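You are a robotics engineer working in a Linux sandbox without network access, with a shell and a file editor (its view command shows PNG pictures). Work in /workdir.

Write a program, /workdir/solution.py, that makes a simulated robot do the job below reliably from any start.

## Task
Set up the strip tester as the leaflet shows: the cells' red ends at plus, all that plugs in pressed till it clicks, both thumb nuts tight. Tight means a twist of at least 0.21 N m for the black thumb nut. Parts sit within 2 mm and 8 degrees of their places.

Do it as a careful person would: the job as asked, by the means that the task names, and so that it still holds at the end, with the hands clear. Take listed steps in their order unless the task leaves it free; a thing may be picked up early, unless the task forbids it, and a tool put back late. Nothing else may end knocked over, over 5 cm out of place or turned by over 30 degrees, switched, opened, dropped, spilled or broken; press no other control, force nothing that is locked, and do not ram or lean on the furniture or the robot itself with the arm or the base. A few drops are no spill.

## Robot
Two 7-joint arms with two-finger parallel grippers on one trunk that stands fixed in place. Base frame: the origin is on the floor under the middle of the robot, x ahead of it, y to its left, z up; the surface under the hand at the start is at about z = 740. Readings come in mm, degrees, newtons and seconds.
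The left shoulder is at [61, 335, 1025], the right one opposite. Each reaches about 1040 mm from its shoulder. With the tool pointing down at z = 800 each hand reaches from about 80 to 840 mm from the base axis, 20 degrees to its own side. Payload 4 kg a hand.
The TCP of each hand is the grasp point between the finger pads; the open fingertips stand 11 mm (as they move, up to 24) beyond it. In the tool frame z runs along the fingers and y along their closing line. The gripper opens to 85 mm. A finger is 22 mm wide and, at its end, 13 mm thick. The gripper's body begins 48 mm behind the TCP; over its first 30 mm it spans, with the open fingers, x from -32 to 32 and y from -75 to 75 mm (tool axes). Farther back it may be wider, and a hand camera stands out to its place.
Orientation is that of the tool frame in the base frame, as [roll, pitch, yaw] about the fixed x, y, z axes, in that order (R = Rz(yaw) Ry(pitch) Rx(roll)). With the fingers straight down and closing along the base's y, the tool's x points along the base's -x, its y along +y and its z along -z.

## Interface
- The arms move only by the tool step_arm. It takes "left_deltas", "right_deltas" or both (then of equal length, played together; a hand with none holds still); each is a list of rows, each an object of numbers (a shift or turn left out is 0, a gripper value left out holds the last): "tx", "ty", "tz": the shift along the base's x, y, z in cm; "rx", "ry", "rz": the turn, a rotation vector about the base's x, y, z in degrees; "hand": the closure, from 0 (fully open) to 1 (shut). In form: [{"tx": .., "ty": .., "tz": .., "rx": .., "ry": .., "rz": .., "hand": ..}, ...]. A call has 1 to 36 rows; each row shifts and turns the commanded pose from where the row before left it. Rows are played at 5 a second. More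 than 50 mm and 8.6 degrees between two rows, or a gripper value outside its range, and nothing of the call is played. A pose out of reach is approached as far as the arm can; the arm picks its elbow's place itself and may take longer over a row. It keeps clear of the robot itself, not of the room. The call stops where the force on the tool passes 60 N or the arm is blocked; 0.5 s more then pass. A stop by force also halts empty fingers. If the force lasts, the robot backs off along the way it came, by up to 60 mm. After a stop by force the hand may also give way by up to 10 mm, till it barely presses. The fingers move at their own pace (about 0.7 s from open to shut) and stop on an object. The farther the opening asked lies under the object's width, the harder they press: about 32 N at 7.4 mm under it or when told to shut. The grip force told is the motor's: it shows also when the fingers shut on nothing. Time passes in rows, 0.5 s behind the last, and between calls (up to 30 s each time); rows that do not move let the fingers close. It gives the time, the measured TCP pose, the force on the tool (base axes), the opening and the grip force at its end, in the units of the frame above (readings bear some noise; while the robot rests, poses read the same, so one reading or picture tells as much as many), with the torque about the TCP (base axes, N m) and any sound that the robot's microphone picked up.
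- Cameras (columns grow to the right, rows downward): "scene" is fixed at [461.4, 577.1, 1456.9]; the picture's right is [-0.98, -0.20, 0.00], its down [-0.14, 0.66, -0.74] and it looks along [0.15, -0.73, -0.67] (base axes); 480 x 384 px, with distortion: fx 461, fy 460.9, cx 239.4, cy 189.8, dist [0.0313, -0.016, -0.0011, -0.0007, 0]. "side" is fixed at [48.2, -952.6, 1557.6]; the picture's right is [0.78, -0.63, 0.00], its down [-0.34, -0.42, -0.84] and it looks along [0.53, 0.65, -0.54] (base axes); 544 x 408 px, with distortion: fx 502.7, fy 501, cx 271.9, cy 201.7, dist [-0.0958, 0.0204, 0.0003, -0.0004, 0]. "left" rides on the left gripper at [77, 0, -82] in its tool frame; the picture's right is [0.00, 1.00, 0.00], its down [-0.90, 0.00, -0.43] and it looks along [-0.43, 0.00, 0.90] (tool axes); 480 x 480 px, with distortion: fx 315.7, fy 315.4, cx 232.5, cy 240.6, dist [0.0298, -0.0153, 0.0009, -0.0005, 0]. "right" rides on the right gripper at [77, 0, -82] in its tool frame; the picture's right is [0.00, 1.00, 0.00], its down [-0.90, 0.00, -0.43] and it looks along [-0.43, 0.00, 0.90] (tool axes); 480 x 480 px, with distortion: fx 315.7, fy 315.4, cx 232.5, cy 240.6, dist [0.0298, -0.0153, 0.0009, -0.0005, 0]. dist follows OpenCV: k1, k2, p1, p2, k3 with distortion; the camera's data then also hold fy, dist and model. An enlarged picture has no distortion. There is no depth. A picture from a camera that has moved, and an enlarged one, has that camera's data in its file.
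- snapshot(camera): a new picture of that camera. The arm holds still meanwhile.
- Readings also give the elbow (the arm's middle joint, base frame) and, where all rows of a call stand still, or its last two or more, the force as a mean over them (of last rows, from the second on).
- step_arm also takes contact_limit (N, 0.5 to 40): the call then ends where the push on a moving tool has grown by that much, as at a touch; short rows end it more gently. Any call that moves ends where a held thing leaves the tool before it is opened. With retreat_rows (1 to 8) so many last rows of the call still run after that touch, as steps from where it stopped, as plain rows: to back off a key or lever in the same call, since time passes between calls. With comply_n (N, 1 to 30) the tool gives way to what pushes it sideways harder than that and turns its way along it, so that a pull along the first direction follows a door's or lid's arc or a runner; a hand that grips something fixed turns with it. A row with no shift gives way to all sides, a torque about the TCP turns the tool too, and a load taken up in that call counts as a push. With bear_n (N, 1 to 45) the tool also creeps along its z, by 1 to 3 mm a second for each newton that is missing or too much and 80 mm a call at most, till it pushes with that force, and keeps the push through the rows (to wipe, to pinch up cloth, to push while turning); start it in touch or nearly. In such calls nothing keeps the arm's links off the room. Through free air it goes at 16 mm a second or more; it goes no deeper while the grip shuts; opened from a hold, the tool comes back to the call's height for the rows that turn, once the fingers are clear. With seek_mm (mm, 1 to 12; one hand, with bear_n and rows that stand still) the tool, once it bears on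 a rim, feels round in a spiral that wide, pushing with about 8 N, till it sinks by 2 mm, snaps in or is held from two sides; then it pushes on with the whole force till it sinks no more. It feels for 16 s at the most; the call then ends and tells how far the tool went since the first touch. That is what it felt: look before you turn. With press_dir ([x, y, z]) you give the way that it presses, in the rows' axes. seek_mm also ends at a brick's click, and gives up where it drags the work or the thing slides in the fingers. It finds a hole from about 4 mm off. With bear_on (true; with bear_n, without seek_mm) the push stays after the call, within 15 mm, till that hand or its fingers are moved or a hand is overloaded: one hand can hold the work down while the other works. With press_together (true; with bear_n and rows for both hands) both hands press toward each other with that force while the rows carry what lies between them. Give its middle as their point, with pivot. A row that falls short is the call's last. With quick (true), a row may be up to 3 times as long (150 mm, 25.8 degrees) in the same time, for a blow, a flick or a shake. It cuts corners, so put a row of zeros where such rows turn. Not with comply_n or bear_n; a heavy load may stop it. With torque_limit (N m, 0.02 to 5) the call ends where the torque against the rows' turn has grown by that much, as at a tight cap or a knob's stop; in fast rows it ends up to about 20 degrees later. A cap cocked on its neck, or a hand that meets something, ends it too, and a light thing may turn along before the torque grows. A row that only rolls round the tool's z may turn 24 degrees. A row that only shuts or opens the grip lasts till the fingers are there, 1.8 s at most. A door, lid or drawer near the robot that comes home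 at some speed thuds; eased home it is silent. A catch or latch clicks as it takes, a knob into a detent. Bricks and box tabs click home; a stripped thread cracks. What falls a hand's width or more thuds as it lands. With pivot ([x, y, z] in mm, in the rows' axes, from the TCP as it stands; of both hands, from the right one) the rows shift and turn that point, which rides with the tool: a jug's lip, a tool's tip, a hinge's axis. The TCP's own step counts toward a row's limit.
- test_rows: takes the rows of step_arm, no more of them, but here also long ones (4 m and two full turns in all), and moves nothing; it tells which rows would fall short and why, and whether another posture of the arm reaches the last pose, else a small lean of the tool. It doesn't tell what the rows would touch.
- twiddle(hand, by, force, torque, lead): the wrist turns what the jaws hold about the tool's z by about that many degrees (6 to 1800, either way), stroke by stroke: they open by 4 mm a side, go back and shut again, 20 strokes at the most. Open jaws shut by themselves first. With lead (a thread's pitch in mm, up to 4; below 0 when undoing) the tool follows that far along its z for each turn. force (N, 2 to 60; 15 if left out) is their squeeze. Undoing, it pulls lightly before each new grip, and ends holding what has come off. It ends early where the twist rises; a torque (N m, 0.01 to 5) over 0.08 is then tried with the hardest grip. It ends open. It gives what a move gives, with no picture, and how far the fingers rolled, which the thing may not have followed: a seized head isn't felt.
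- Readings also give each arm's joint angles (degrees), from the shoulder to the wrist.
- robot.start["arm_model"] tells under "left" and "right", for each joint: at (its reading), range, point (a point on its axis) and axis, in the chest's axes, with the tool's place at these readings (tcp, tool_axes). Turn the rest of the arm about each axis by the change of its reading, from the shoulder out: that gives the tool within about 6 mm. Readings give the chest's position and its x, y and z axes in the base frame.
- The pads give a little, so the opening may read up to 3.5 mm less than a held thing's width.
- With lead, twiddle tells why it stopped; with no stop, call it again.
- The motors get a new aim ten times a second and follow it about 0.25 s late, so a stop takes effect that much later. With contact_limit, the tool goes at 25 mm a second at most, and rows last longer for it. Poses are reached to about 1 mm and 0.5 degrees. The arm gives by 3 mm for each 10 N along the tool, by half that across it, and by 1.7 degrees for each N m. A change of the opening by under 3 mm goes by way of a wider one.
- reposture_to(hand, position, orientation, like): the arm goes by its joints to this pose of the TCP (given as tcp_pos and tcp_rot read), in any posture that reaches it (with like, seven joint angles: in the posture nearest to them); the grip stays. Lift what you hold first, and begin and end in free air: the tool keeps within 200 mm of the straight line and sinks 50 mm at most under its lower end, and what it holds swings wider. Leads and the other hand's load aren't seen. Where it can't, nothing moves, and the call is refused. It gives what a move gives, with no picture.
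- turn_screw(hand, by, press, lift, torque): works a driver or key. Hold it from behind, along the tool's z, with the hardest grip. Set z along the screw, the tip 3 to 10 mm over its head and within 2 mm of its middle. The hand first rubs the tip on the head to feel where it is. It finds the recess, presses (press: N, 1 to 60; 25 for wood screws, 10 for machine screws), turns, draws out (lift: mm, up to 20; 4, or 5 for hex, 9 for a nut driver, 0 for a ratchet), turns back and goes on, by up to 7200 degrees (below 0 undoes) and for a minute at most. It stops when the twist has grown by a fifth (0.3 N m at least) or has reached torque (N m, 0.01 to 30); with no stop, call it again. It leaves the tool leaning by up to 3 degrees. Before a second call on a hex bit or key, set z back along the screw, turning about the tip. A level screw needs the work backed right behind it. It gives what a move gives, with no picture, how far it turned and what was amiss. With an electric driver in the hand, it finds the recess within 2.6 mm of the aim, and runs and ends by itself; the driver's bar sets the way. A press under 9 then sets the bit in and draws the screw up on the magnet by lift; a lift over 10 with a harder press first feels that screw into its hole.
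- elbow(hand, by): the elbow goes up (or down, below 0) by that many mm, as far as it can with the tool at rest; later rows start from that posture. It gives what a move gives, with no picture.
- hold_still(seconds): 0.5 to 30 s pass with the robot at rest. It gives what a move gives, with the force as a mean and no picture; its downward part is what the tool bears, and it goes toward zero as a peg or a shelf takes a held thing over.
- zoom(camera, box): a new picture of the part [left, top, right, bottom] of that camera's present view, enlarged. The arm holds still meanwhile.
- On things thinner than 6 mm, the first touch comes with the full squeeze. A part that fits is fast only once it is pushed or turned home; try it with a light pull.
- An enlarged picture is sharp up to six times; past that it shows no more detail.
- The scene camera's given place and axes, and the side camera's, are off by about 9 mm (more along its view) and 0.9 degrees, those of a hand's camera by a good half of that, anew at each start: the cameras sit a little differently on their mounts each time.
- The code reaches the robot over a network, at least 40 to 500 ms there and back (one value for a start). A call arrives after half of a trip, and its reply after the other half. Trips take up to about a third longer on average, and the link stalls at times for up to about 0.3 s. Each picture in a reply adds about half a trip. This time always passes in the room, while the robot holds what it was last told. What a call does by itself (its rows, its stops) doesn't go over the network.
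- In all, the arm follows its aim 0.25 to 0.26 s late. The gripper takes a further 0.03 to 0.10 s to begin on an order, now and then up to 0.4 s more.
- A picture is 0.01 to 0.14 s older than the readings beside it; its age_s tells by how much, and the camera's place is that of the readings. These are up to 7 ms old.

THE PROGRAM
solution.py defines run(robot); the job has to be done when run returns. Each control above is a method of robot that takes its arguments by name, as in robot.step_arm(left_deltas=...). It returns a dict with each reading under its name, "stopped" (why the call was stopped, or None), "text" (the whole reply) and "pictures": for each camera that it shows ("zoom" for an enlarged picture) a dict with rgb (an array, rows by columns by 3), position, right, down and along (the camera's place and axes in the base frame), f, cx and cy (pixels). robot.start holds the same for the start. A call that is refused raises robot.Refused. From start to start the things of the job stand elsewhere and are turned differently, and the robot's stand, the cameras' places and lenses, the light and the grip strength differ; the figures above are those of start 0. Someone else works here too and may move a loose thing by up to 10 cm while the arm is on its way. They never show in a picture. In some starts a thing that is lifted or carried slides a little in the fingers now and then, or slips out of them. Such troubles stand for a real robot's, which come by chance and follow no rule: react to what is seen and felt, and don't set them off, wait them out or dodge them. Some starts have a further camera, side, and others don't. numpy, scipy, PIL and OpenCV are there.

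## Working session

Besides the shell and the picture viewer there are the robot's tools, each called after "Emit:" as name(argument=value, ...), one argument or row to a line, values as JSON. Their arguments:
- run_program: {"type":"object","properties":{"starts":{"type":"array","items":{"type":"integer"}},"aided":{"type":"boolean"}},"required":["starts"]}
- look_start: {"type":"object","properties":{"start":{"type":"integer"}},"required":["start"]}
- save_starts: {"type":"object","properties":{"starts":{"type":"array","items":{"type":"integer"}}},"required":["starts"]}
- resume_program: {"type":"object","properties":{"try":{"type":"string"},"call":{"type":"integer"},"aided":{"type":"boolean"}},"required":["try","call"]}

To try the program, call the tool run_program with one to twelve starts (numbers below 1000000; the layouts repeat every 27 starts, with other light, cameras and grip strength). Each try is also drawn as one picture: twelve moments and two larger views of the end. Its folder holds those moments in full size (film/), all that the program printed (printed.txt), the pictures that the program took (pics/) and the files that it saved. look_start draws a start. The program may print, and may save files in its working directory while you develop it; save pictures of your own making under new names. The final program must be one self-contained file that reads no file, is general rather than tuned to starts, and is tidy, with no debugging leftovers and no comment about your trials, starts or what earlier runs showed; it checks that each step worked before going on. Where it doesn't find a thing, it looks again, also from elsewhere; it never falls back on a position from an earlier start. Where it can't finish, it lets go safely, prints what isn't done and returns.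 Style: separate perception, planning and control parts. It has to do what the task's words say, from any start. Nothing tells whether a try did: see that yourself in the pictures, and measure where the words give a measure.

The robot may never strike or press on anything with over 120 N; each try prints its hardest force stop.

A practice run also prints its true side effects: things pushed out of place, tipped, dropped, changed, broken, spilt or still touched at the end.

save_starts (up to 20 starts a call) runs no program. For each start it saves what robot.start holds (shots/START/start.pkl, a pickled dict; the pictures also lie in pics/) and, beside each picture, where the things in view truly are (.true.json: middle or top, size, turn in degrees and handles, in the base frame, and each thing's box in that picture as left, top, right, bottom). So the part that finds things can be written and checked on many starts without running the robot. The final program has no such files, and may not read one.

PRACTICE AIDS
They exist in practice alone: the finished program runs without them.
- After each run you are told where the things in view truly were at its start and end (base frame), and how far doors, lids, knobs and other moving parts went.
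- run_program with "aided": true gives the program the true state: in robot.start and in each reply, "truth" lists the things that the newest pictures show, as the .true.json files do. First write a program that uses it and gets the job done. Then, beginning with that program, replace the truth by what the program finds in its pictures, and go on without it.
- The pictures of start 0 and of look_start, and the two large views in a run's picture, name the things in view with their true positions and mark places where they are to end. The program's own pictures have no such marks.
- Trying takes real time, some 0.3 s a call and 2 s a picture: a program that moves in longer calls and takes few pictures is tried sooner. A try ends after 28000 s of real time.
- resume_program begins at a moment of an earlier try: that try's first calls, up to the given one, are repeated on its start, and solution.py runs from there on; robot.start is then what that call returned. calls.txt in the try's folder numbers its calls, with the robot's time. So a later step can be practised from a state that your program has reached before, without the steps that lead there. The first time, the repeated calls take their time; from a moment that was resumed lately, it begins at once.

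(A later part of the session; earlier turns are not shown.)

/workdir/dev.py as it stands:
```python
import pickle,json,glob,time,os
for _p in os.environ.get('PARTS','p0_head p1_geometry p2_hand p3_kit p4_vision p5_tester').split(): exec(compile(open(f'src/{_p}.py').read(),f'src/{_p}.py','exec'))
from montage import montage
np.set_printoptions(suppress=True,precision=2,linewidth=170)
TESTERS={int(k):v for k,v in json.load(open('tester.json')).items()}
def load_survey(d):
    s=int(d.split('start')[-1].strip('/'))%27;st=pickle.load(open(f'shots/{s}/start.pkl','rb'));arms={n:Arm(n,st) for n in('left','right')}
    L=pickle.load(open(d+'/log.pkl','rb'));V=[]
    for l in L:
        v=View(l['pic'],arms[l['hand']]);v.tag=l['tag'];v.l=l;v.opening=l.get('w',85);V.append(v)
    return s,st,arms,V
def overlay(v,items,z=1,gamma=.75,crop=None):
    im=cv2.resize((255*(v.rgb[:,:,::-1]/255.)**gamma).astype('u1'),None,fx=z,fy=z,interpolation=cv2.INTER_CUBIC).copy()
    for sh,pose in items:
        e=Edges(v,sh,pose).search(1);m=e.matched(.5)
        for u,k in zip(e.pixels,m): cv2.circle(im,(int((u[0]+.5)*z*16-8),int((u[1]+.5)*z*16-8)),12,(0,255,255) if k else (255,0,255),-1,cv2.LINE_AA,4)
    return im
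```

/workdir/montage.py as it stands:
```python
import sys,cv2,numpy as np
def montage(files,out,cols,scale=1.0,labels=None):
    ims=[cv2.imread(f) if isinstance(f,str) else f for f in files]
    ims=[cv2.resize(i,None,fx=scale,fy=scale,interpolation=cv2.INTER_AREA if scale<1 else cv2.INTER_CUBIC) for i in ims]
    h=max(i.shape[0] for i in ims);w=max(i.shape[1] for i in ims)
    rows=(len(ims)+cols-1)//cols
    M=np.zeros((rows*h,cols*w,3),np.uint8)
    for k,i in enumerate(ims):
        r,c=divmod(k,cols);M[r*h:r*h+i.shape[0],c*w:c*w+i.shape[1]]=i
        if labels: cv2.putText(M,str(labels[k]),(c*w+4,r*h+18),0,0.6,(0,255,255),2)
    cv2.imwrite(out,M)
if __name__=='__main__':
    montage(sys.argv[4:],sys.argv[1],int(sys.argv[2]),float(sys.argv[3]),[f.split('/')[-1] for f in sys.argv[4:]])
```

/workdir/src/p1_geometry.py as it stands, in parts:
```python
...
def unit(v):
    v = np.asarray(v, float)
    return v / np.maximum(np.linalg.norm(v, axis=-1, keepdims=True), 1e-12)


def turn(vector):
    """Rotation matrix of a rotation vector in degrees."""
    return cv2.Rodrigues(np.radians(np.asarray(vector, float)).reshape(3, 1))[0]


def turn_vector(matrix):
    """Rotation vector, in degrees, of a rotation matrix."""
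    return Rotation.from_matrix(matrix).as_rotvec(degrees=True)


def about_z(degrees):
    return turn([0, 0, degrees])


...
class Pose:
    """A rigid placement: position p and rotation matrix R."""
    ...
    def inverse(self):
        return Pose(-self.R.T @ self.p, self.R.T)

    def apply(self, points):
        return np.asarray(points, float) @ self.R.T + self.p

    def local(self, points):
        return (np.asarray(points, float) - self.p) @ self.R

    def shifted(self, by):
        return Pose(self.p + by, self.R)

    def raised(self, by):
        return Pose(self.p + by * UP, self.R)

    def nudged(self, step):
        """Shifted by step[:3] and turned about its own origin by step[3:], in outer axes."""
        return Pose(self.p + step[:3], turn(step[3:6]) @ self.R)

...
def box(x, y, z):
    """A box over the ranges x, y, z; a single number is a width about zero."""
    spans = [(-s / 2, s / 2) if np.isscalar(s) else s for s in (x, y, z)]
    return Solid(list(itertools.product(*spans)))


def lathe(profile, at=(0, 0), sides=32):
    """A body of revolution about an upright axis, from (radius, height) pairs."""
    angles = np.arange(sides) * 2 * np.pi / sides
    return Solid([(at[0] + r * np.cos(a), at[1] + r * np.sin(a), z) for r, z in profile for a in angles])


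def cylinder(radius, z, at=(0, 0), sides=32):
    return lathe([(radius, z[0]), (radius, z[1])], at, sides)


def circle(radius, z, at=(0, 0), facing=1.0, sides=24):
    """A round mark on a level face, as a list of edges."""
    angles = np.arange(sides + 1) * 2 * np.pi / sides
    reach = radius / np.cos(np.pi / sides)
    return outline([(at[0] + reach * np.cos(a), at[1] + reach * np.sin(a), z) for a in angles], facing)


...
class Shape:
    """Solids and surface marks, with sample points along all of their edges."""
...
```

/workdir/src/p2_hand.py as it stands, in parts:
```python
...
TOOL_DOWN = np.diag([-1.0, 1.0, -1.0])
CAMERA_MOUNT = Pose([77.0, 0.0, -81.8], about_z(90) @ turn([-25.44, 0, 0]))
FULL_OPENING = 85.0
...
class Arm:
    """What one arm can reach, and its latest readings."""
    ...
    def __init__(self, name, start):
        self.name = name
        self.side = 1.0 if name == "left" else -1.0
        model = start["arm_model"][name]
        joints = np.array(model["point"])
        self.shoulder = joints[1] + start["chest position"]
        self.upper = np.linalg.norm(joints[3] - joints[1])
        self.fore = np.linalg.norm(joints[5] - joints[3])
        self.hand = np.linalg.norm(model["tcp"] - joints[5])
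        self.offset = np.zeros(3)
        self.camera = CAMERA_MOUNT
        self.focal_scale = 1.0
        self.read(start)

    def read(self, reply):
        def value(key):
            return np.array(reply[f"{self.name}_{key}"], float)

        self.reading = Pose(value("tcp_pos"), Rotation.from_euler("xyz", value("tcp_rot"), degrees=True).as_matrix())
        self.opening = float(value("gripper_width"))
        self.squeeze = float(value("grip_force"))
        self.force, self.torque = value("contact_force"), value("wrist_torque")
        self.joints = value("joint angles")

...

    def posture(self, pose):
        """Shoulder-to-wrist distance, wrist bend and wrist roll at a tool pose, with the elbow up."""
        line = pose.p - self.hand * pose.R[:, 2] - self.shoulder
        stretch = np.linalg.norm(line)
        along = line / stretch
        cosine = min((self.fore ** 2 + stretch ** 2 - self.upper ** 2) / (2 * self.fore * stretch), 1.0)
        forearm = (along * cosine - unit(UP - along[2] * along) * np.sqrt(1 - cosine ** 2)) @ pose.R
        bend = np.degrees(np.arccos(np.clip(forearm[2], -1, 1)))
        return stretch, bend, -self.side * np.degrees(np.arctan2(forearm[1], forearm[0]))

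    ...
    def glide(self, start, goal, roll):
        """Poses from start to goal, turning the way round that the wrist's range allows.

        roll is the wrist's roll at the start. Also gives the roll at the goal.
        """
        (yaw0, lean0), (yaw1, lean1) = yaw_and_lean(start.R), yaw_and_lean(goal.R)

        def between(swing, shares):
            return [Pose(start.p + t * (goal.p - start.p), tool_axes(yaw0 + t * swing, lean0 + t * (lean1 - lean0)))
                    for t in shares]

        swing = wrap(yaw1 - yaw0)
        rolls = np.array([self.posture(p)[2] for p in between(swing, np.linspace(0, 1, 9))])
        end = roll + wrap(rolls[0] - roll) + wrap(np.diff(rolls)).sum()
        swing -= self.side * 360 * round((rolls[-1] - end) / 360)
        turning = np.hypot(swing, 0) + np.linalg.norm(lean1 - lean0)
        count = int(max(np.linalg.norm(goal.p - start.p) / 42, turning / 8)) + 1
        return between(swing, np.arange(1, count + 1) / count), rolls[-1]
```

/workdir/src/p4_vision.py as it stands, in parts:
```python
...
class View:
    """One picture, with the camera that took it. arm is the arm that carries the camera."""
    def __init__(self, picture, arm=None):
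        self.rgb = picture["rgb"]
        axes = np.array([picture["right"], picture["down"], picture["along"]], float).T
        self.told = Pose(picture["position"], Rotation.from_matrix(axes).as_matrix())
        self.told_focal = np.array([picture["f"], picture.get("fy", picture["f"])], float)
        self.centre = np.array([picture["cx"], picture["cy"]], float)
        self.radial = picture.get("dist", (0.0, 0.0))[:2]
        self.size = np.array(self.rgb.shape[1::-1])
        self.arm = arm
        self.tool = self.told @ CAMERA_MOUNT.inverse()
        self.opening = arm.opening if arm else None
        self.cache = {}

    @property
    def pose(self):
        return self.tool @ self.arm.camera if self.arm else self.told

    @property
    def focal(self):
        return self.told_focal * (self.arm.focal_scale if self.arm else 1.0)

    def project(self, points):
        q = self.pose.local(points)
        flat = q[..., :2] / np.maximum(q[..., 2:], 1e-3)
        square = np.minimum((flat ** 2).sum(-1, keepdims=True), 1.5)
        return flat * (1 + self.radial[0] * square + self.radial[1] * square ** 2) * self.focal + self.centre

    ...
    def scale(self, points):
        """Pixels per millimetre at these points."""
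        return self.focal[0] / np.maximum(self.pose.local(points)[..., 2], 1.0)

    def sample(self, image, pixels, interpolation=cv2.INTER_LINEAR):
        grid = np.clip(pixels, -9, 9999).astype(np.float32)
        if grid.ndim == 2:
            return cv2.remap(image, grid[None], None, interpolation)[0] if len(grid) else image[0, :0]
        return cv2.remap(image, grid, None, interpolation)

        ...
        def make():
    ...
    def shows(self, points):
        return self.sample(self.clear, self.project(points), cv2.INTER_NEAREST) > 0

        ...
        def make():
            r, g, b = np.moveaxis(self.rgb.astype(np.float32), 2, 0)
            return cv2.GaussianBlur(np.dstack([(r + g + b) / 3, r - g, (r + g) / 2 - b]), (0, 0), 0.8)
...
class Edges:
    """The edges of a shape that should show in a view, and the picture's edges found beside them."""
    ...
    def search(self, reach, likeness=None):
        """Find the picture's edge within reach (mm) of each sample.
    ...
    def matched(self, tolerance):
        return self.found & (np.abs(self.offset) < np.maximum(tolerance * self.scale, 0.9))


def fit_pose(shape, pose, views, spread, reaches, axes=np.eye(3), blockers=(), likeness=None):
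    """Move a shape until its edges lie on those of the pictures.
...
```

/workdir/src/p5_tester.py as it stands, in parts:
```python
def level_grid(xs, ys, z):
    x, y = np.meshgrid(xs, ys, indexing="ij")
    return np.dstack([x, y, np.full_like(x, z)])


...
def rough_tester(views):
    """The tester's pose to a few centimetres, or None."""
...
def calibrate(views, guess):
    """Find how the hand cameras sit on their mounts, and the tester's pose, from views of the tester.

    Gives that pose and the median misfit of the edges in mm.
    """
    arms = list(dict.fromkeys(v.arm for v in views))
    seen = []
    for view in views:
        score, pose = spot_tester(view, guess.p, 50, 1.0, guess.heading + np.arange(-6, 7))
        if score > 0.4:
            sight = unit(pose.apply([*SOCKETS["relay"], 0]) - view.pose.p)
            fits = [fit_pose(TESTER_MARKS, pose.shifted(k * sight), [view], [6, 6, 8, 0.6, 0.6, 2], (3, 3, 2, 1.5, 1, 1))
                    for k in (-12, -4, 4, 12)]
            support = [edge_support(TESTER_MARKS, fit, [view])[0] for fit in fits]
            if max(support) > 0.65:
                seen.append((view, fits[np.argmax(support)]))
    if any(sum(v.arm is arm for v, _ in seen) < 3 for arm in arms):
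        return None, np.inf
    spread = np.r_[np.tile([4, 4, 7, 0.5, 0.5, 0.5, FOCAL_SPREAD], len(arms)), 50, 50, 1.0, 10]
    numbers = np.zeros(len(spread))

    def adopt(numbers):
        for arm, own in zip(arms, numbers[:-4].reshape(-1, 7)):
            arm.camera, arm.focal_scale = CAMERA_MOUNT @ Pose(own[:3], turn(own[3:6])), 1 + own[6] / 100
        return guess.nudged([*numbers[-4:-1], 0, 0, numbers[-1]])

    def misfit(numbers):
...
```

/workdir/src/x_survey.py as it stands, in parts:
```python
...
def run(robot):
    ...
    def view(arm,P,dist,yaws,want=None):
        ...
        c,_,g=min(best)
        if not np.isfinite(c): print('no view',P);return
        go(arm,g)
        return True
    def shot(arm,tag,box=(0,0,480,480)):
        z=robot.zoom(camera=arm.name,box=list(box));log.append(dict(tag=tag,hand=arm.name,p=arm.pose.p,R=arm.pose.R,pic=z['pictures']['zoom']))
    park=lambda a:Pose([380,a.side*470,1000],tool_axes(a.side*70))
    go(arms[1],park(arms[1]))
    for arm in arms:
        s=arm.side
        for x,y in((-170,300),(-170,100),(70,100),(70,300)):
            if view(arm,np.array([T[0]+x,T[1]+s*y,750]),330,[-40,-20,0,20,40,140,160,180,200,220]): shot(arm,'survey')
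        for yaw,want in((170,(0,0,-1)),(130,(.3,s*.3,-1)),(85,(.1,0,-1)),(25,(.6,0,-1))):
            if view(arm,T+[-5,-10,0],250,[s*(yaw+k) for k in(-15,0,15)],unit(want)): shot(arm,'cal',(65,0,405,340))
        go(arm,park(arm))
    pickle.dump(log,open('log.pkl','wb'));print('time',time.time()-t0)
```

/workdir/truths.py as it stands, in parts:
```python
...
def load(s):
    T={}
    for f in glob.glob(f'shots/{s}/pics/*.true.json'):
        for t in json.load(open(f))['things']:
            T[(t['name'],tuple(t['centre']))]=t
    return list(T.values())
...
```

View /workdir/v/a.png

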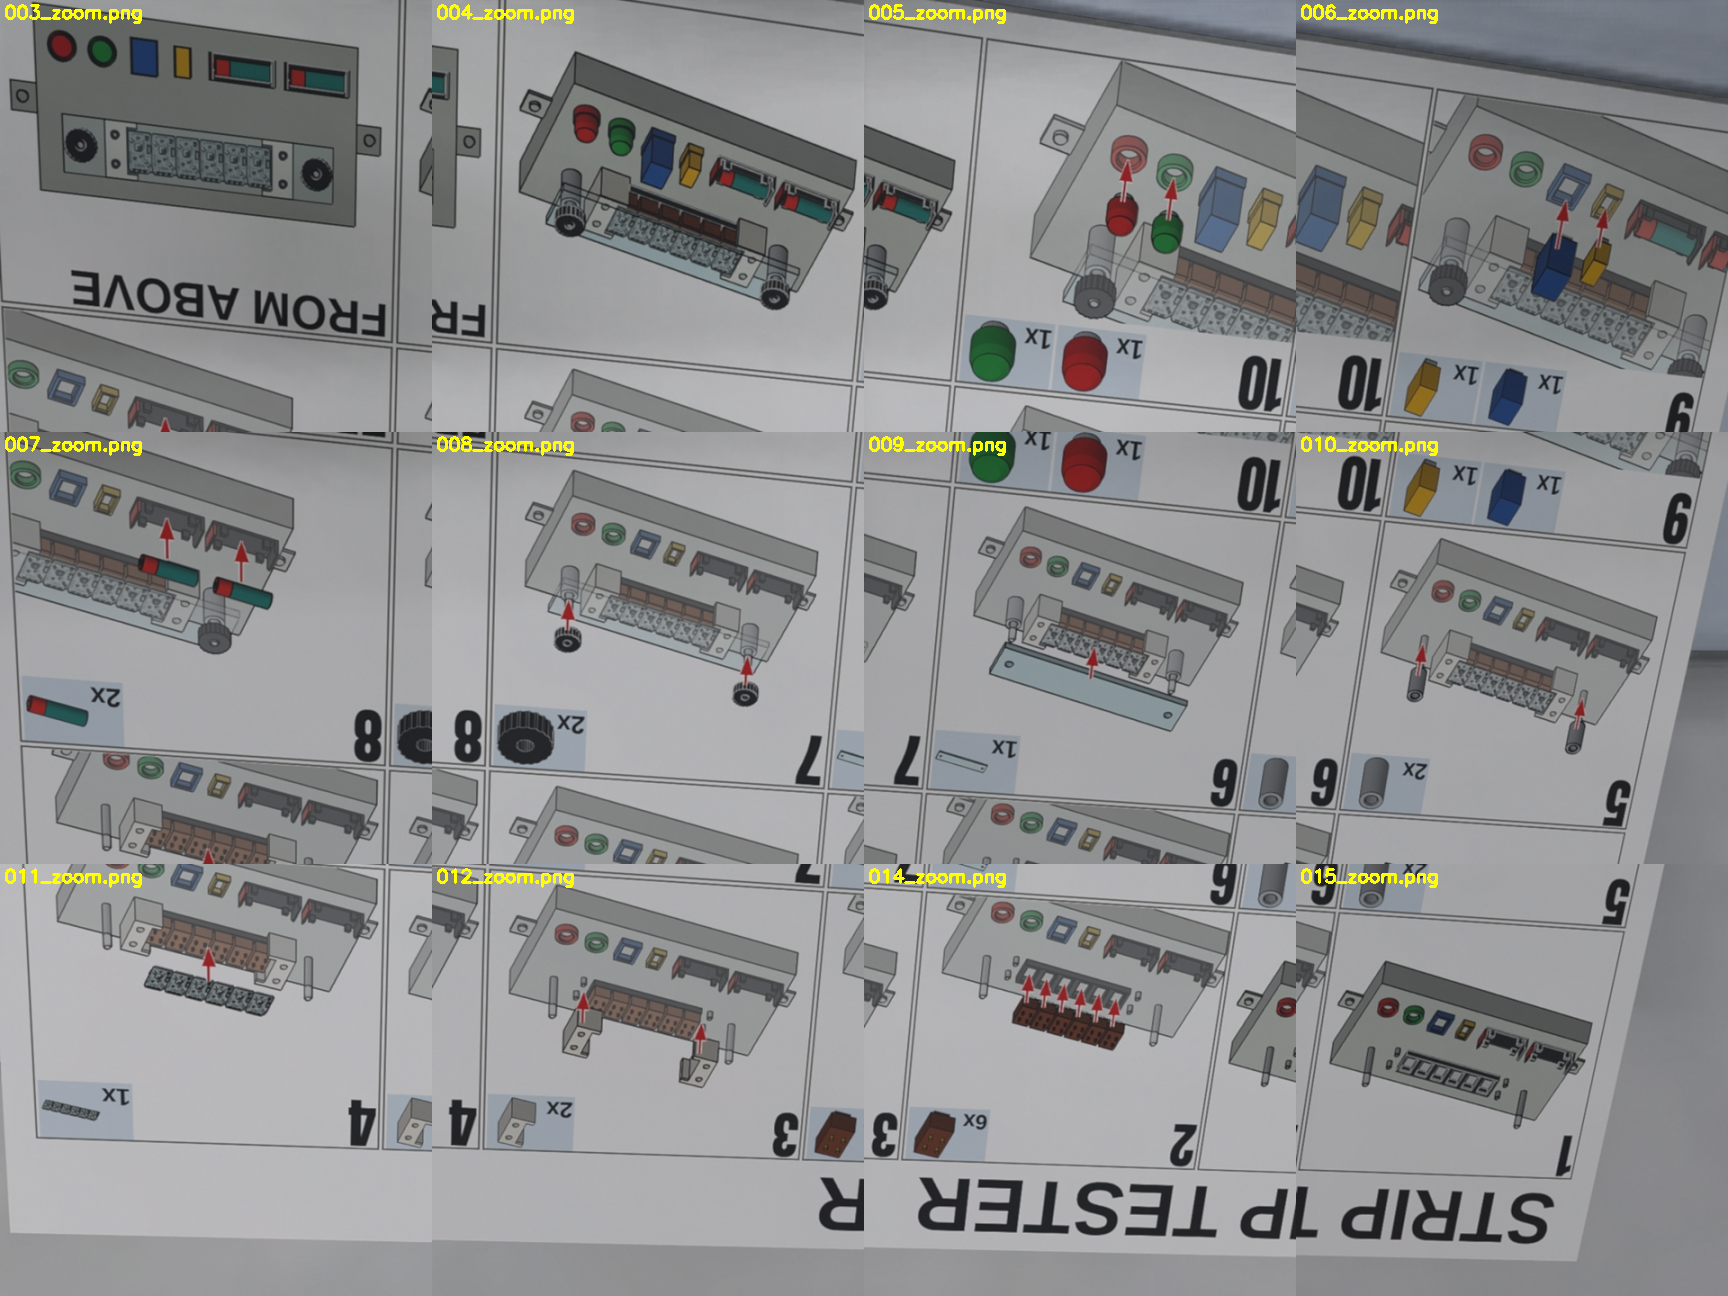

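View /workdir/v/b.png

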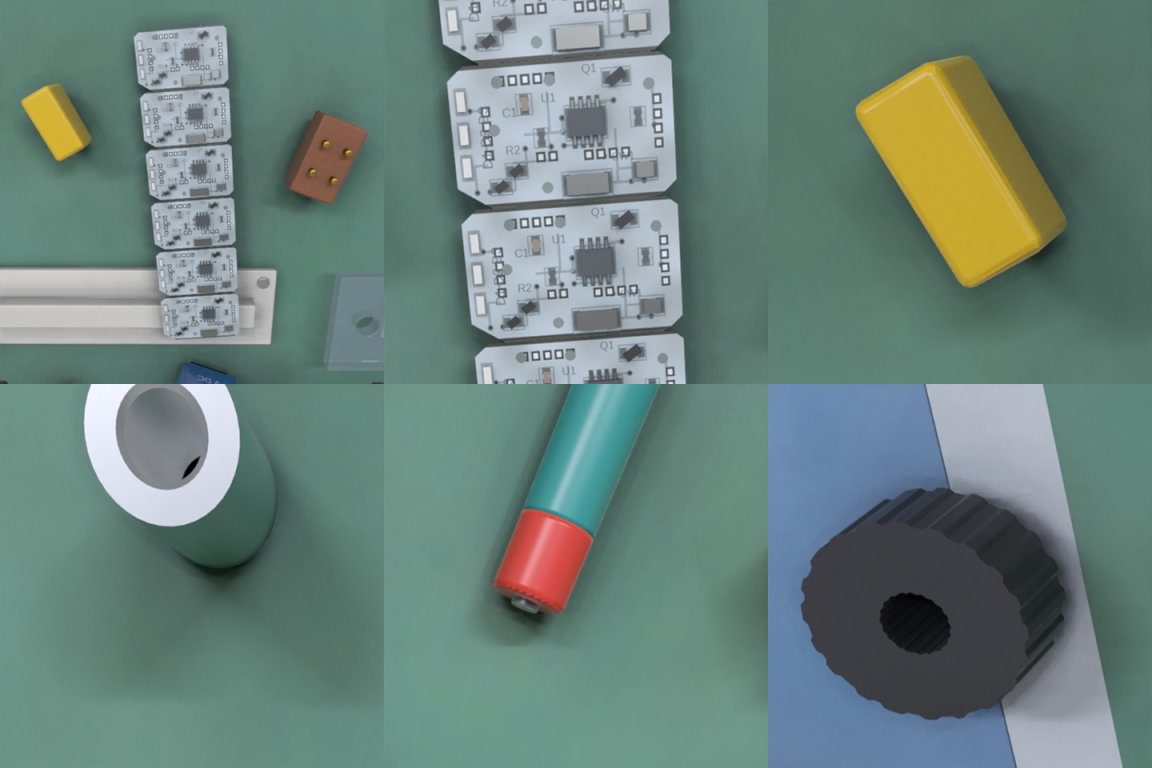

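```bash
cd /workdir && python3 - <<'E'
s=open('src/p4_vision.py').read()
s=s.replace("return self.tool @ self.arm.camera if self.arm else self.told","return self.tool @ self.arm.camera if self.arm else self.told")
s=s.replace("        self.tool = self.told @ CAMERA_MOUNT.inverse()\n","        self.told_tool = self.told @ CAMERA_MOUNT.inverse()\n        self.reading = arm.pose if arm else None\n")
s=s.replace('''    @property
    def pose(self):''','''    @property
    def tool(self):
        return self.told_tool.shifted(-self.arm.camera_offset)

    @property
    def pose(self):''')
s=s.replace('''    @property
    def focal(self):
        return self.told_focal * (self.arm.focal_scale if self.arm else 1.0)

''','').replace('self.told_focal','self.focal')
open('src/p4_vision.py','w').write(s)
s=open('src/p2_hand.py').read()
s=s.replace("        self.offset = np.zeros(3)\n","        self.camera_offset = np.zeros(3)\n").replace("        self.focal_scale = 1.0\n","")
s=s.replace("self.reading = Pose(","self.pose = Pose(")
s=s[:s.index('    @property\n    def pose')]+s[s.index('    def posture'):]
s=s.replace("np.hypot(swing, 0)","abs(swing)").replace("[77.0, 0.0, -81.8]","[77.0, 0.0, -81.5]")
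open('src/p2_hand.py','w').write(s)
s=open('src/p5_tester.py').read()
s=s.replace("[4, 4, 7, 0.5, 0.5, 0.5, FOCAL_SPREAD], len(arms)), 50, 50, 1.0, 10]","[4, 4, 7, 0.5, 0.5, 0.5], len(arms)), 50, 50, 1.0, 10]").replace("reshape(-1, 7)","reshape(-1, 6)")
s=s.replace("arm.camera, arm.focal_scale = CAMERA_MOUNT @ Pose(own[:3], turn(own[3:6])), 1 + own[6] / 100","arm.camera = CAMERA_MOUNT @ Pose(own[:3], turn(own[3:]))")
s=s.replace("    seen = []\n","    for arm in arms:\n        arm.camera_offset = np.median([v.told_tool.p - v.reading.p for v in views if v.arm is arm], 0)\n    seen = []\n")
open('src/p5_tester.py','w').write(s)
s=open('dev.py').read()
s=s.replace("v.opening=l.get('w',85);","v.opening=l.get('w',85);v.reading=Pose(l['p'],l['R']);")
s+='''
def ortho(v,z,x0,x1,y0,y1,cell=1.,img=None):
    g=level_grid(np.arange(x1,x0,-cell),np.arange(y1,y0,-cell),z);px=v.project(g)
    o=v.sample(v.rgb if img is None else img,px);return o*(v.sample(v.clear,px,cv2.INTER_NEAREST)>0)[...,None]
def grid_on(o,x0,x1,y0,y1,cell=1.,step=50):
    o=np.ascontiguousarray(o)
    for x in range(int(x0//step+1)*step,int(x1),step): r=int((x1-x)/cell);o[r,::4]=(0,255,255);cv2.putText(o,str(x),(2,r-2),0,.45,(0,255,255),1)
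    for y in range(int(y0//step+1)*step,int(y1),step): c=int((y1-y)/cell);o[::4,c]=(0,255,255);cv2.putText(o,str(y),(c+2,12),0,.45,(0,255,255),1)
    return o
'''
open('dev.py','w').write(s)
E
cat > src/p3_kit.py <<'E'
TABLE = 740.0
DECK = TABLE + 34.0
SOCKETS = {"fuse": (-44, -14), "relay": (-44, -47), "green lamp": (-44, -83), "red lamp": (-44, -117)}
def around(at, x, y, z):
    return box((at[0] - x / 2, at[0] + x / 2), (at[1] - y / 2, at[1] + y / 2), z)
MARK_SOLIDS=[around((34,0),30.7,125.8,(0,8)),around(SOCKETS['fuse'],24.4,14.5,(0,8)),around(SOCKETS['relay'],28.55,22.55,(0,8)),cylinder(11.92,(0,8),SOCKETS['green lamp']),cylinder(11.88,(0,8),SOCKETS['red lamp']),
   around((-44,10.4),21.8,2.5,(0,15.5)),around((-44,76.4),21.8,2.5,(0,15.5))]
TESTER_MARKS=Shape(MARK_SOLIDS,creases=False)
E
cat > t_cal.py <<'E'
exec(open('dev.py').read())
for d in sorted(glob.glob('runs/007*')):
    s,st,arms,V=load_survey(d);t0=time.time()
    g=rough_tester([View(p) for p in st['pictures'].values()]);t1=time.time()
    T,m=calibrate([v for v in V if v.tag=='cal'],g)
    print(s,g.p,g.heading,T.p-[*TESTERS[s],774],round(T.heading,3),round(m,3),round(t1-t0,1),round(time.time()-t1,1))
    for a in arms.values():
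        e=CAMERA_MOUNT.inverse()@a.camera;print('   ',e.p,turn_vector(e.R),np.array([fit_pose(TESTER_MARKS,T,[v],[3,3,0,0,0,0],(1.5,1,.7)).p[:2]-T.p[:2] for v in V if v.arm is a]).ravel(),a.camera_offset)
E
python3 t_cal.py; python3 - <<'E'
exec(open('dev.py').read())
st=pickle.load(open('shots/4/start.pkl','rb'));from truths import load
for t in load(4):print(t)
arms={n:Arm(n,st) for n in('left','right')}
B=(300,900,-400,420)
o=[grid_on(ortho(View(st['pictures'][c],arms[c]),755,*B)[:,:,::-1],*B) for c in('left','right')]
montage(o,'v/a.png',1)
E
```

```text
0 [770. -90. 774.] 0.0 [-0.17 -0.32  0.31] 0.048 0.09 0.9 5.9
    [-5.18 -0.47  0.03] [-0.01 -0.08 -0.29] [ 0.    0.   -0.55 -0.09 -0.29 -0.31  0.7   0.18 -0.1   0.04  0.03 -0.16  0.04  0.02  0.02 -0.01] [ 0.26 -0.23 -0.18]
    [-0.03  0.02  0.33] [ 0.6   0.21 -0.31] [ 0.53  0.5   0.2   0.92  0.   -0.29 -0.19 -0.11  0.09 -0.06 -0.01  0.12 -0.02 -0.03  0.07  0.07] [ 0.03  1.03 -0.51]
1 [722. 111. 774.] 0.0 [-0.18 -0.17  0.55] -0.182 0.103 0.6 5.6
    [ 2.55 -0.51  8.56] [-0.15 -0.15  0.12] [ 0.    0.   -0.5  -0.56 -0.25  0.3   0.    0.   -0.01  0.05  0.02  0.05 -0.11  0.1  -0.11 -0.06] [-0.29 -0.05 -0.23]
    [-4.91 -1.12 -8.81] [-0.08  0.43  0.25] [ 1.51 -0.39  1.13 -0.5   0.19  0.1   0.92  0.19  0.09  0.01  0.04 -0.05  0.08  0.18  0.02 -0.19] [ 1.1  -0.13 -0.89]
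11 [728. -99. 774.] 0.0 [-0.29  0.36  0.52] 0.027 0.122 0.6 5.9
    [1.93 1.01 6.58] [-0.48 -0.74  0.06] [ 0.    0.    0.93 -0.45  0.17  0.46  0.    0.    0.12 -0.17 -0.15  0.13  0.18 -0.03 -0.07 -0.12] [-0.32  0.76 -0.1 ]
    [-2.42 -3.78 -6.87] [-0.19  0.21 -0.5 ] [ 0.4   0.4   0.75  0.26 -0.21  0.08 -0.67  0.57  0.06  0.18  0.01 -0.08  0.06 -0.07 -0.02  0.03] [-0.17 -1.72 -1.12]
6 [ 476. -138.  774.] 0.0 [-0.28  0.13  0.26] 0.435 0.115 0.6 6.0
    [  2.3    4.94 -11.99] [-0.28  0.04 -0.54] [ 0.    0.    0.96  0.72  1.13  0.02  0.    0.    0.12  0.08 -0.05 -0.19 -0.08 -0.01  0.17 -0.12] [-0.4   0.06 -0.28]
    [-2.24 -1.6   2.88] [-0.04  0.24 -0.47] [ 0.    0.   -0.25  1.8  -0.32 -0.38 -1.69 -0.69  0.06 -0.03 -0.12  0.18  0.08  0.1   0.07  0.01] [ 0.89 -0.8  -0.86]
{'name': 'white end stop', 'centre': [418.0, 40.0, 756.0], 'size': [28.0, 48.0, 32.0], 'yaw': 139.0, 'tilt': 0, 'foot_top_z': [740.0, 772.0], 'box': [129, 118, 177, 162]}
{'name': 'spacer sleeve', 'centre': [633.0, -254.0, 756.0], 'size': [18.0, 17.0, 33.0], 'yaw': 92.0, 'tilt': 0, 'foot_top_z': [740.0, 773.0], 'box': [-19, 269, -5, 287]}
{'name': 'white end stop', 'centre': [673.0, 264.0, 756.0], 'size': [28.0, 48.0, 32.0], 'yaw': -53.0, 'tilt': 0, 'foot_top_z': [740.0, 772.0], 'box': [289, 280, 322, 318]}
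{'name': 'spacer sleeve', 'centre': [538.0, -51.0, 756.0], 'size': [18.0, 17.0, 33.0], 'yaw': -69.0, 'tilt': 0, 'foot_top_z': [740.0, 773.0], 'box': [90, 214, 111, 234]}
{'name': 'sample strip', 'centre': [483.0, -61.0, 755.0], 'size': [126.0, 34.0, 6.0], 'yaw': -90.0, 'tilt': 0, 'foot_top_z': [752.0, 758.0], 'box': [37, 175, 133, 199]}
{'name': 'clear press plate', 'centre': [485.0, 150.0, 756.0], 'size': [238.0, 48.0, 8.0], 'yaw': -90.0, 'tilt': 0, 'foot_top_z': [752.0, 760.0], 'box': [150, 171, 324, 207]}
{'name': 'brown probe block', 'centre': [410.0, 247.0, 752.0], 'size': [18.0, 30.0, 25.0], 'yaw': -56.0, 'tilt': 0, 'foot_top_z': [740.0, 765.0], 'box': [299, 120, 324, 148]}
{'name': 'brown probe block', 'centre': [544.0, 234.0, 752.0], 'size': [18.0, 30.0, 25.0], 'yaw': -67.0, 'tilt': 0, 'foot_top_z': [740.0, 765.0], 'box': [284, 215, 303, 239]}
{'name': 'brown probe block', 'centre': [600.0, 284.0, 752.0], 'size': [18.0, 30.0, 25.0], 'yaw': -51.0, 'tilt': 0, 'foot_top_z': [740.0, 765.0], 'box': [311, 249, 333, 271]}
{'name': 'brown probe block', 'centre': [421.0, 109.0, 752.0], 'size': [18.0, 30.0, 25.0], 'yaw': 148.0, 'tilt': 0, 'foot_top_z': [740.0, 765.0], 'box': [193, 130, 219, 155]}
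{'name': 'brown probe block', 'centre': [372.0, 112.0, 752.0], 'size': [18.0, 30.0, 25.0], 'yaw': -90.0, 'tilt': 0, 'foot_top_z': [740.0, 765.0], 'box': [199, 88, 215, 115]}
{'name': 'brown probe block', 'centre': [603.0, 197.0, 752.0], 'size': [18.0, 30.0, 25.0], 'yaw': 55.0, 'tilt': 0, 'foot_top_z': [740.0, 765.0], 'box': [256, 251, 276, 273]}
{'name': 'black thumb nut', 'centre': [692.0, -217.0, 747.0], 'size': [28.0, 28.0, 15.0], 'yaw': 4.0, 'tilt': 0, 'foot_top_z': [740.0, 755.0], 'box': [7, 298, 29, 316]}
{'name': 'black thumb nut', 'centre': [781.0, -233.0, 747.0], 'size': [28.0, 28.0, 15.0], 'yaw': 176.0, 'tilt': 0, 'foot_top_z': [740.0, 755.0], 'box': [13, 338, 33, 355]}
{'name': 'teal round cell', 'centre': [389.0, -194.0, 747.0], 'size': [50.0, 14.0, 14.0], 'yaw': 138.0, 'tilt': 0, 'foot_top_z': [740.0, 754.0], 'box': [-19, 99, -15, 109]}
{'name': 'teal round cell', 'centre': [620.0, -185.0, 747.0], 'size': [50.0, 14.0, 14.0], 'yaw': 103.0, 'tilt': 0, 'foot_top_z': [740.0, 754.0], 'box': [9, 262, 44, 277]}
```

View /workdir/v/a.png

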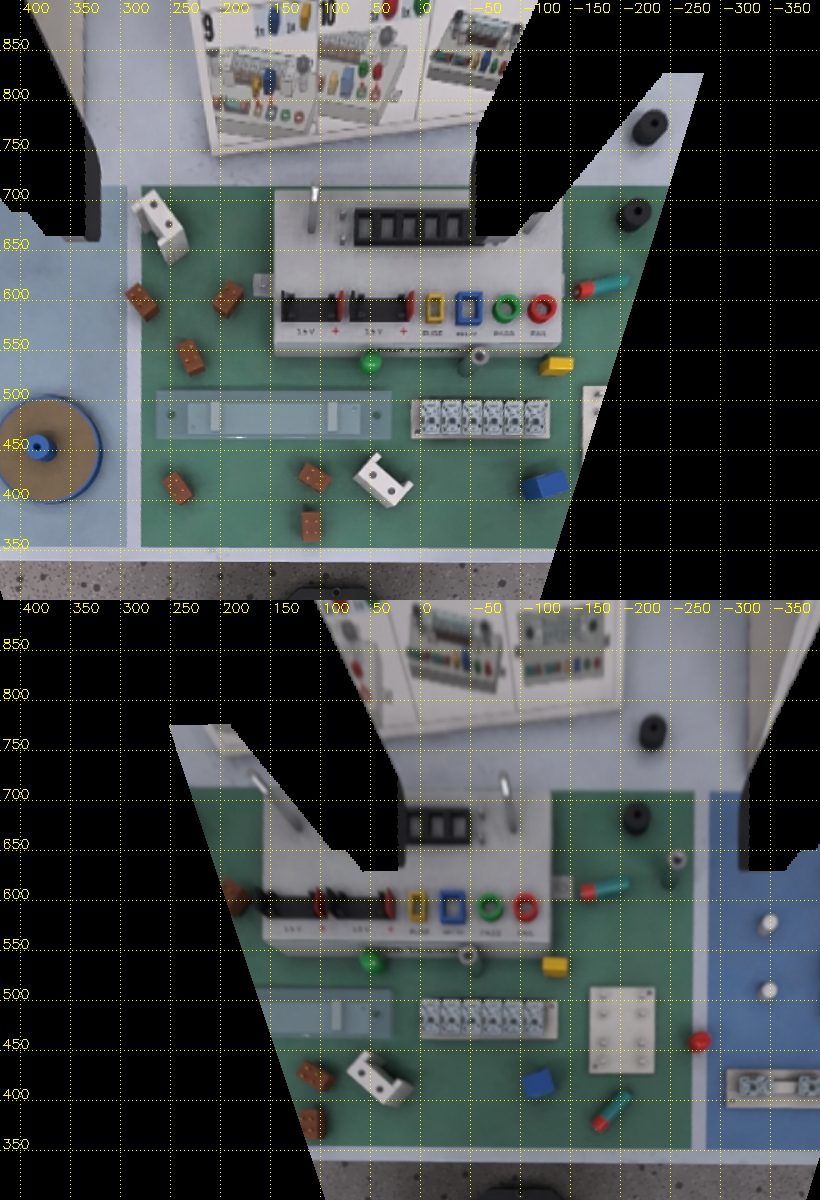

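```bash
cd /workdir && cat >> dev.py <<'E'
def fit_dims(make,x0,pose,views,spread,reaches=(3,2,1.5,1,.7,.5),pspread=(5,5,0,0,0,5),blockers=()):
    """make(x)->Shape with fixed topology; numeric dims fit through edge offsets"""
    x=np.array(x0,float);spread=np.array(spread,float)
    for reach in reaches:
        sh=make(x);pose=fit_pose(sh,pose,views,pspread,(reach,),blockers=blockers)
        E=[Edges(v,sh,pose,blockers).search(reach) for v in views]
        r=np.concatenate([(e.offset/e.scale)[e.found] for e in E]);J=[]
        for k in range(len(x)):
            s2=make(x+.02*np.eye(len(x))[k]);col=[]
            for e in E:
                P=e.local[e.found]
                if len(s2.points)==len(sh.points):
                    i=np.array([np.argmin(abs(sh.points-p).sum(1)) for p in P],int);Q=s2.points[i]
                else: Q=P
                col.append(((e.view.project(pose.apply(Q))-e.pixels[e.found])*e.across[e.found]).sum(1)/e.scale[e.found]/.02)
            J.append(np.concatenate(col))
        for k in range(6):
            if pspread[k]: J.append(np.concatenate([((e.view.project(pose.nudged(.02*np.eye(6)[k]).apply(e.local[e.found]))-e.pixels[e.found])*e.across[e.found]).sum(1)/e.scale[e.found]/.02 for e in E]))
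        J=np.array(J).T;sp=np.r_[spread,[p for p in pspread if p]];d=np.zeros(len(sp))
        for _ in range(5):
            w=1/(1+((r-J@d)/(.4*reach))**2)**2
            d=np.linalg.solve(J.T@(J*w[:,None])+np.diag(sp**-2.),J.T@(w*r))
        x+=d[:len(x)];st=np.zeros(6);st[np.array(pspread)>0]=d[len(x):];pose=pose.nudged(st)
    return x,pose,np.median(abs(r))
def crop(v,items,P,rad,out=300):
    u=v.project(np.array(P,float));r=rad*v.scale(np.array(P,float));z=out/2/r
    im=cv2.warpAffine((255*(v.rgb[:,:,::-1]/255.)**.75).astype('u1'),np.array([[z,0,out/2-z*u[0]],[0,z,out/2-z*u[1]]]),(out,out),flags=cv2.INTER_CUBIC)
    for sh,pose in items:
        e=Edges(v,sh,pose).search(1);m=e.matched(.5)
        for q,k in zip((e.pixels-u)*z+out/2,m): cv2.circle(im,(int(q[0]*16),int(q[1]*16)),14,(0,255,255) if k else (255,0,255),-1,cv2.LINE_AA,4)
    return im
E
cat > t_d1.py <<'E'
exec(open('dev.py').read())
s,st,arms,V=load_survey('runs/007_start0')
for a,e,o in((arms['left'],[-4.53,-1.06,0.28,-0.11,-0.2,-0.41],[.2,-.5,-.1]),(arms['right'],[0.74,-0.6,0.5,0.48,-0.01,-0.2],[0,.8,-.4])):
    a.camera=CAMERA_MOUNT@Pose(e[:3],turn(e[3:]));a.camera_offset=np.array(o)
V+=load_survey('runs/005_start0')[3]
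for v in V:v.arm=arms[v.arm.name]
B=(450,900,-450,300)
montage([grid_on(ortho(V[i],765,*B)[:,:,::-1],*B) for i in(8,9)],'v/a.png',2)
pickle.dump(V,open('v0.pkl','wb'))
E
python3 t_d1.py
```

```text
(no output)
```

View /workdir/v/a.png

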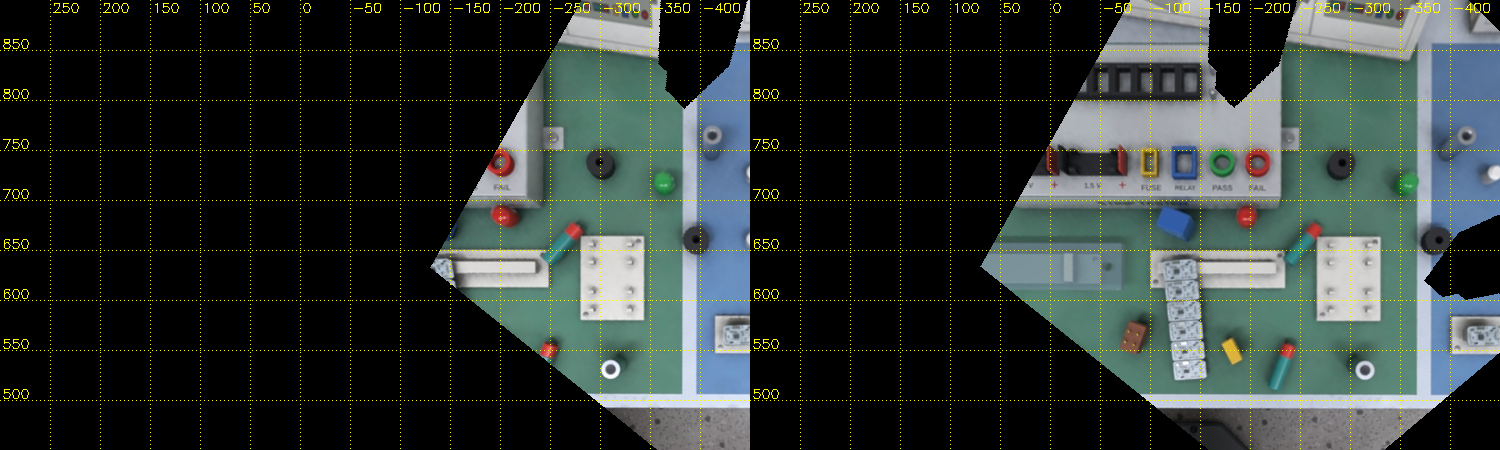

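```bash
cd /workdir && cat > t_d2.py <<'E'
exec(open('dev.py').read())
V=pickle.load(open('v0.pkl','rb'));from truths import load
for t in load(0):print(t['name'],t['centre'],t['yaw'],t['tilt'],t['foot_top_z'])
ims=[]
def do(name,make,x0,P,yaw,spread,rad=28,ps=(5,5,0,0,0,9),reaches=(3,2,1.5,1,.7,.5)):
    pose=Pose([*P,740],about_z(yaw));c=pose.raised(15).p
    vs=[v for v in V if v.shows(np.array([c+[a,b,0] for a in(-12,12) for b in(-12,12)])).all()]
    vs.sort(key=lambda v:-v.scale(c));vs=vs[:14]
    x,pose,r=fit_dims(make,x0,pose,vs,spread,reaches,ps);print(name,len(vs),x,pose.p,round(pose.heading,1),round(r,2))
    vs2=vs[:3]+sorted(vs[3:],key=lambda v:abs(unit(v.pose.p-c)[2]))[:3]
    k=[crop(v,[(make(x),pose)],c,rad) for v in vs2];ims.extend(k+[0*k[0]]*(6-len(k)))
SP=40
def B(x): return Shape([box(x[0],x[1],(x[2],x[3]))],spacing=1.37)
do('relay',B,[28,20,8,34],(677,-125),70,[2,2,3,4])
do('fuse',B,[22,12,8,30],(549,-181),-30,[2,2,3,4])
def Lp(x): return Shape([lathe([(x[0],x[1]),(x[0],x[2])]+[(x[0]*np.cos(a),x[2]+x[3]*np.sin(a)) for a in np.radians([20,40,60,80])],sides=24)],spacing=9,creases=False)
do('red',Lp,[10,8,20,10],(682,-199),0,[1,3,3,3],ps=(5,5,0,0,0,0))
do('green',Lp,[10,8,20,10],(716,-360),0,[1,3,3,3],ps=(5,5,0,0,0,0))
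do('block',B,[18,30,8,22],(563,-84),68,[1,1,2,2])
montage(ims,'v/a.png',6)
E
python3 t_d2.py
```

```text
white end stop [778.0, 214.0, 756.0] 156.0 0 [740.0, 772.0]
spacer sleeve [532.0, -312.0, 756.0] -16.0 0 [740.0, 773.0]
white end stop [782.0, 99.0, 756.0] 6.0 0 [740.0, 772.0]
spacer sleeve [761.0, -411.0, 756.0] -145.0 0 [740.0, 773.0]
sample strip [580.0, -132.0, 750.0] -176.0 6 [740.0, 760.0]
clear press plate [635.0, 50.0, 756.0] -90.0 0 [752.0, 760.0]
brown probe block [571.0, 96.0, 752.0] 136.0 0 [740.0, 765.0]
brown probe block [529.0, 0.0, 752.0] 50.0 0 [740.0, 765.0]
brown probe block [548.0, 45.0, 752.0] -94.0 0 [740.0, 765.0]
brown probe block [722.0, 116.0, 752.0] -39.0 0 [740.0, 765.0]
brown probe block [699.0, 205.0, 752.0] -53.0 0 [740.0, 765.0]
brown probe block [562.0, -81.0, 752.0] 69.0 0 [740.0, 765.0]
black thumb nut [743.0, -295.0, 747.0] -114.0 0 [740.0, 755.0]
black thumb nut [664.0, -395.0, 747.0] 160.0 0 [740.0, 755.0]
teal round cell [532.0, -234.0, 747.0] -21.0 0 [740.0, 754.0]
teal round cell [660.0, -255.0, 749.0] -39.0 13 [738.0, 759.0]
relay 14 [27.31 19.8   7.22 37.28] [ 676.78 -125.68  740.  ] 68.0 0.18
fuse 5 [21.05 13.13  9.81 28.87] [ 548.52 -180.91  740.  ] -16.2 0.31
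red 14 [10.  8. 20. 10.] [ 684.39 -198.2   740.  ] -0.0 0.62
green 4 [10.  8. 20. 10.] [ 718.61 -360.33  740.  ] -0.0 1.15
block 4 [17.04 29.35  7.1  22.73] [560.72 -84.57 740.  ] 70.0 0.14
```

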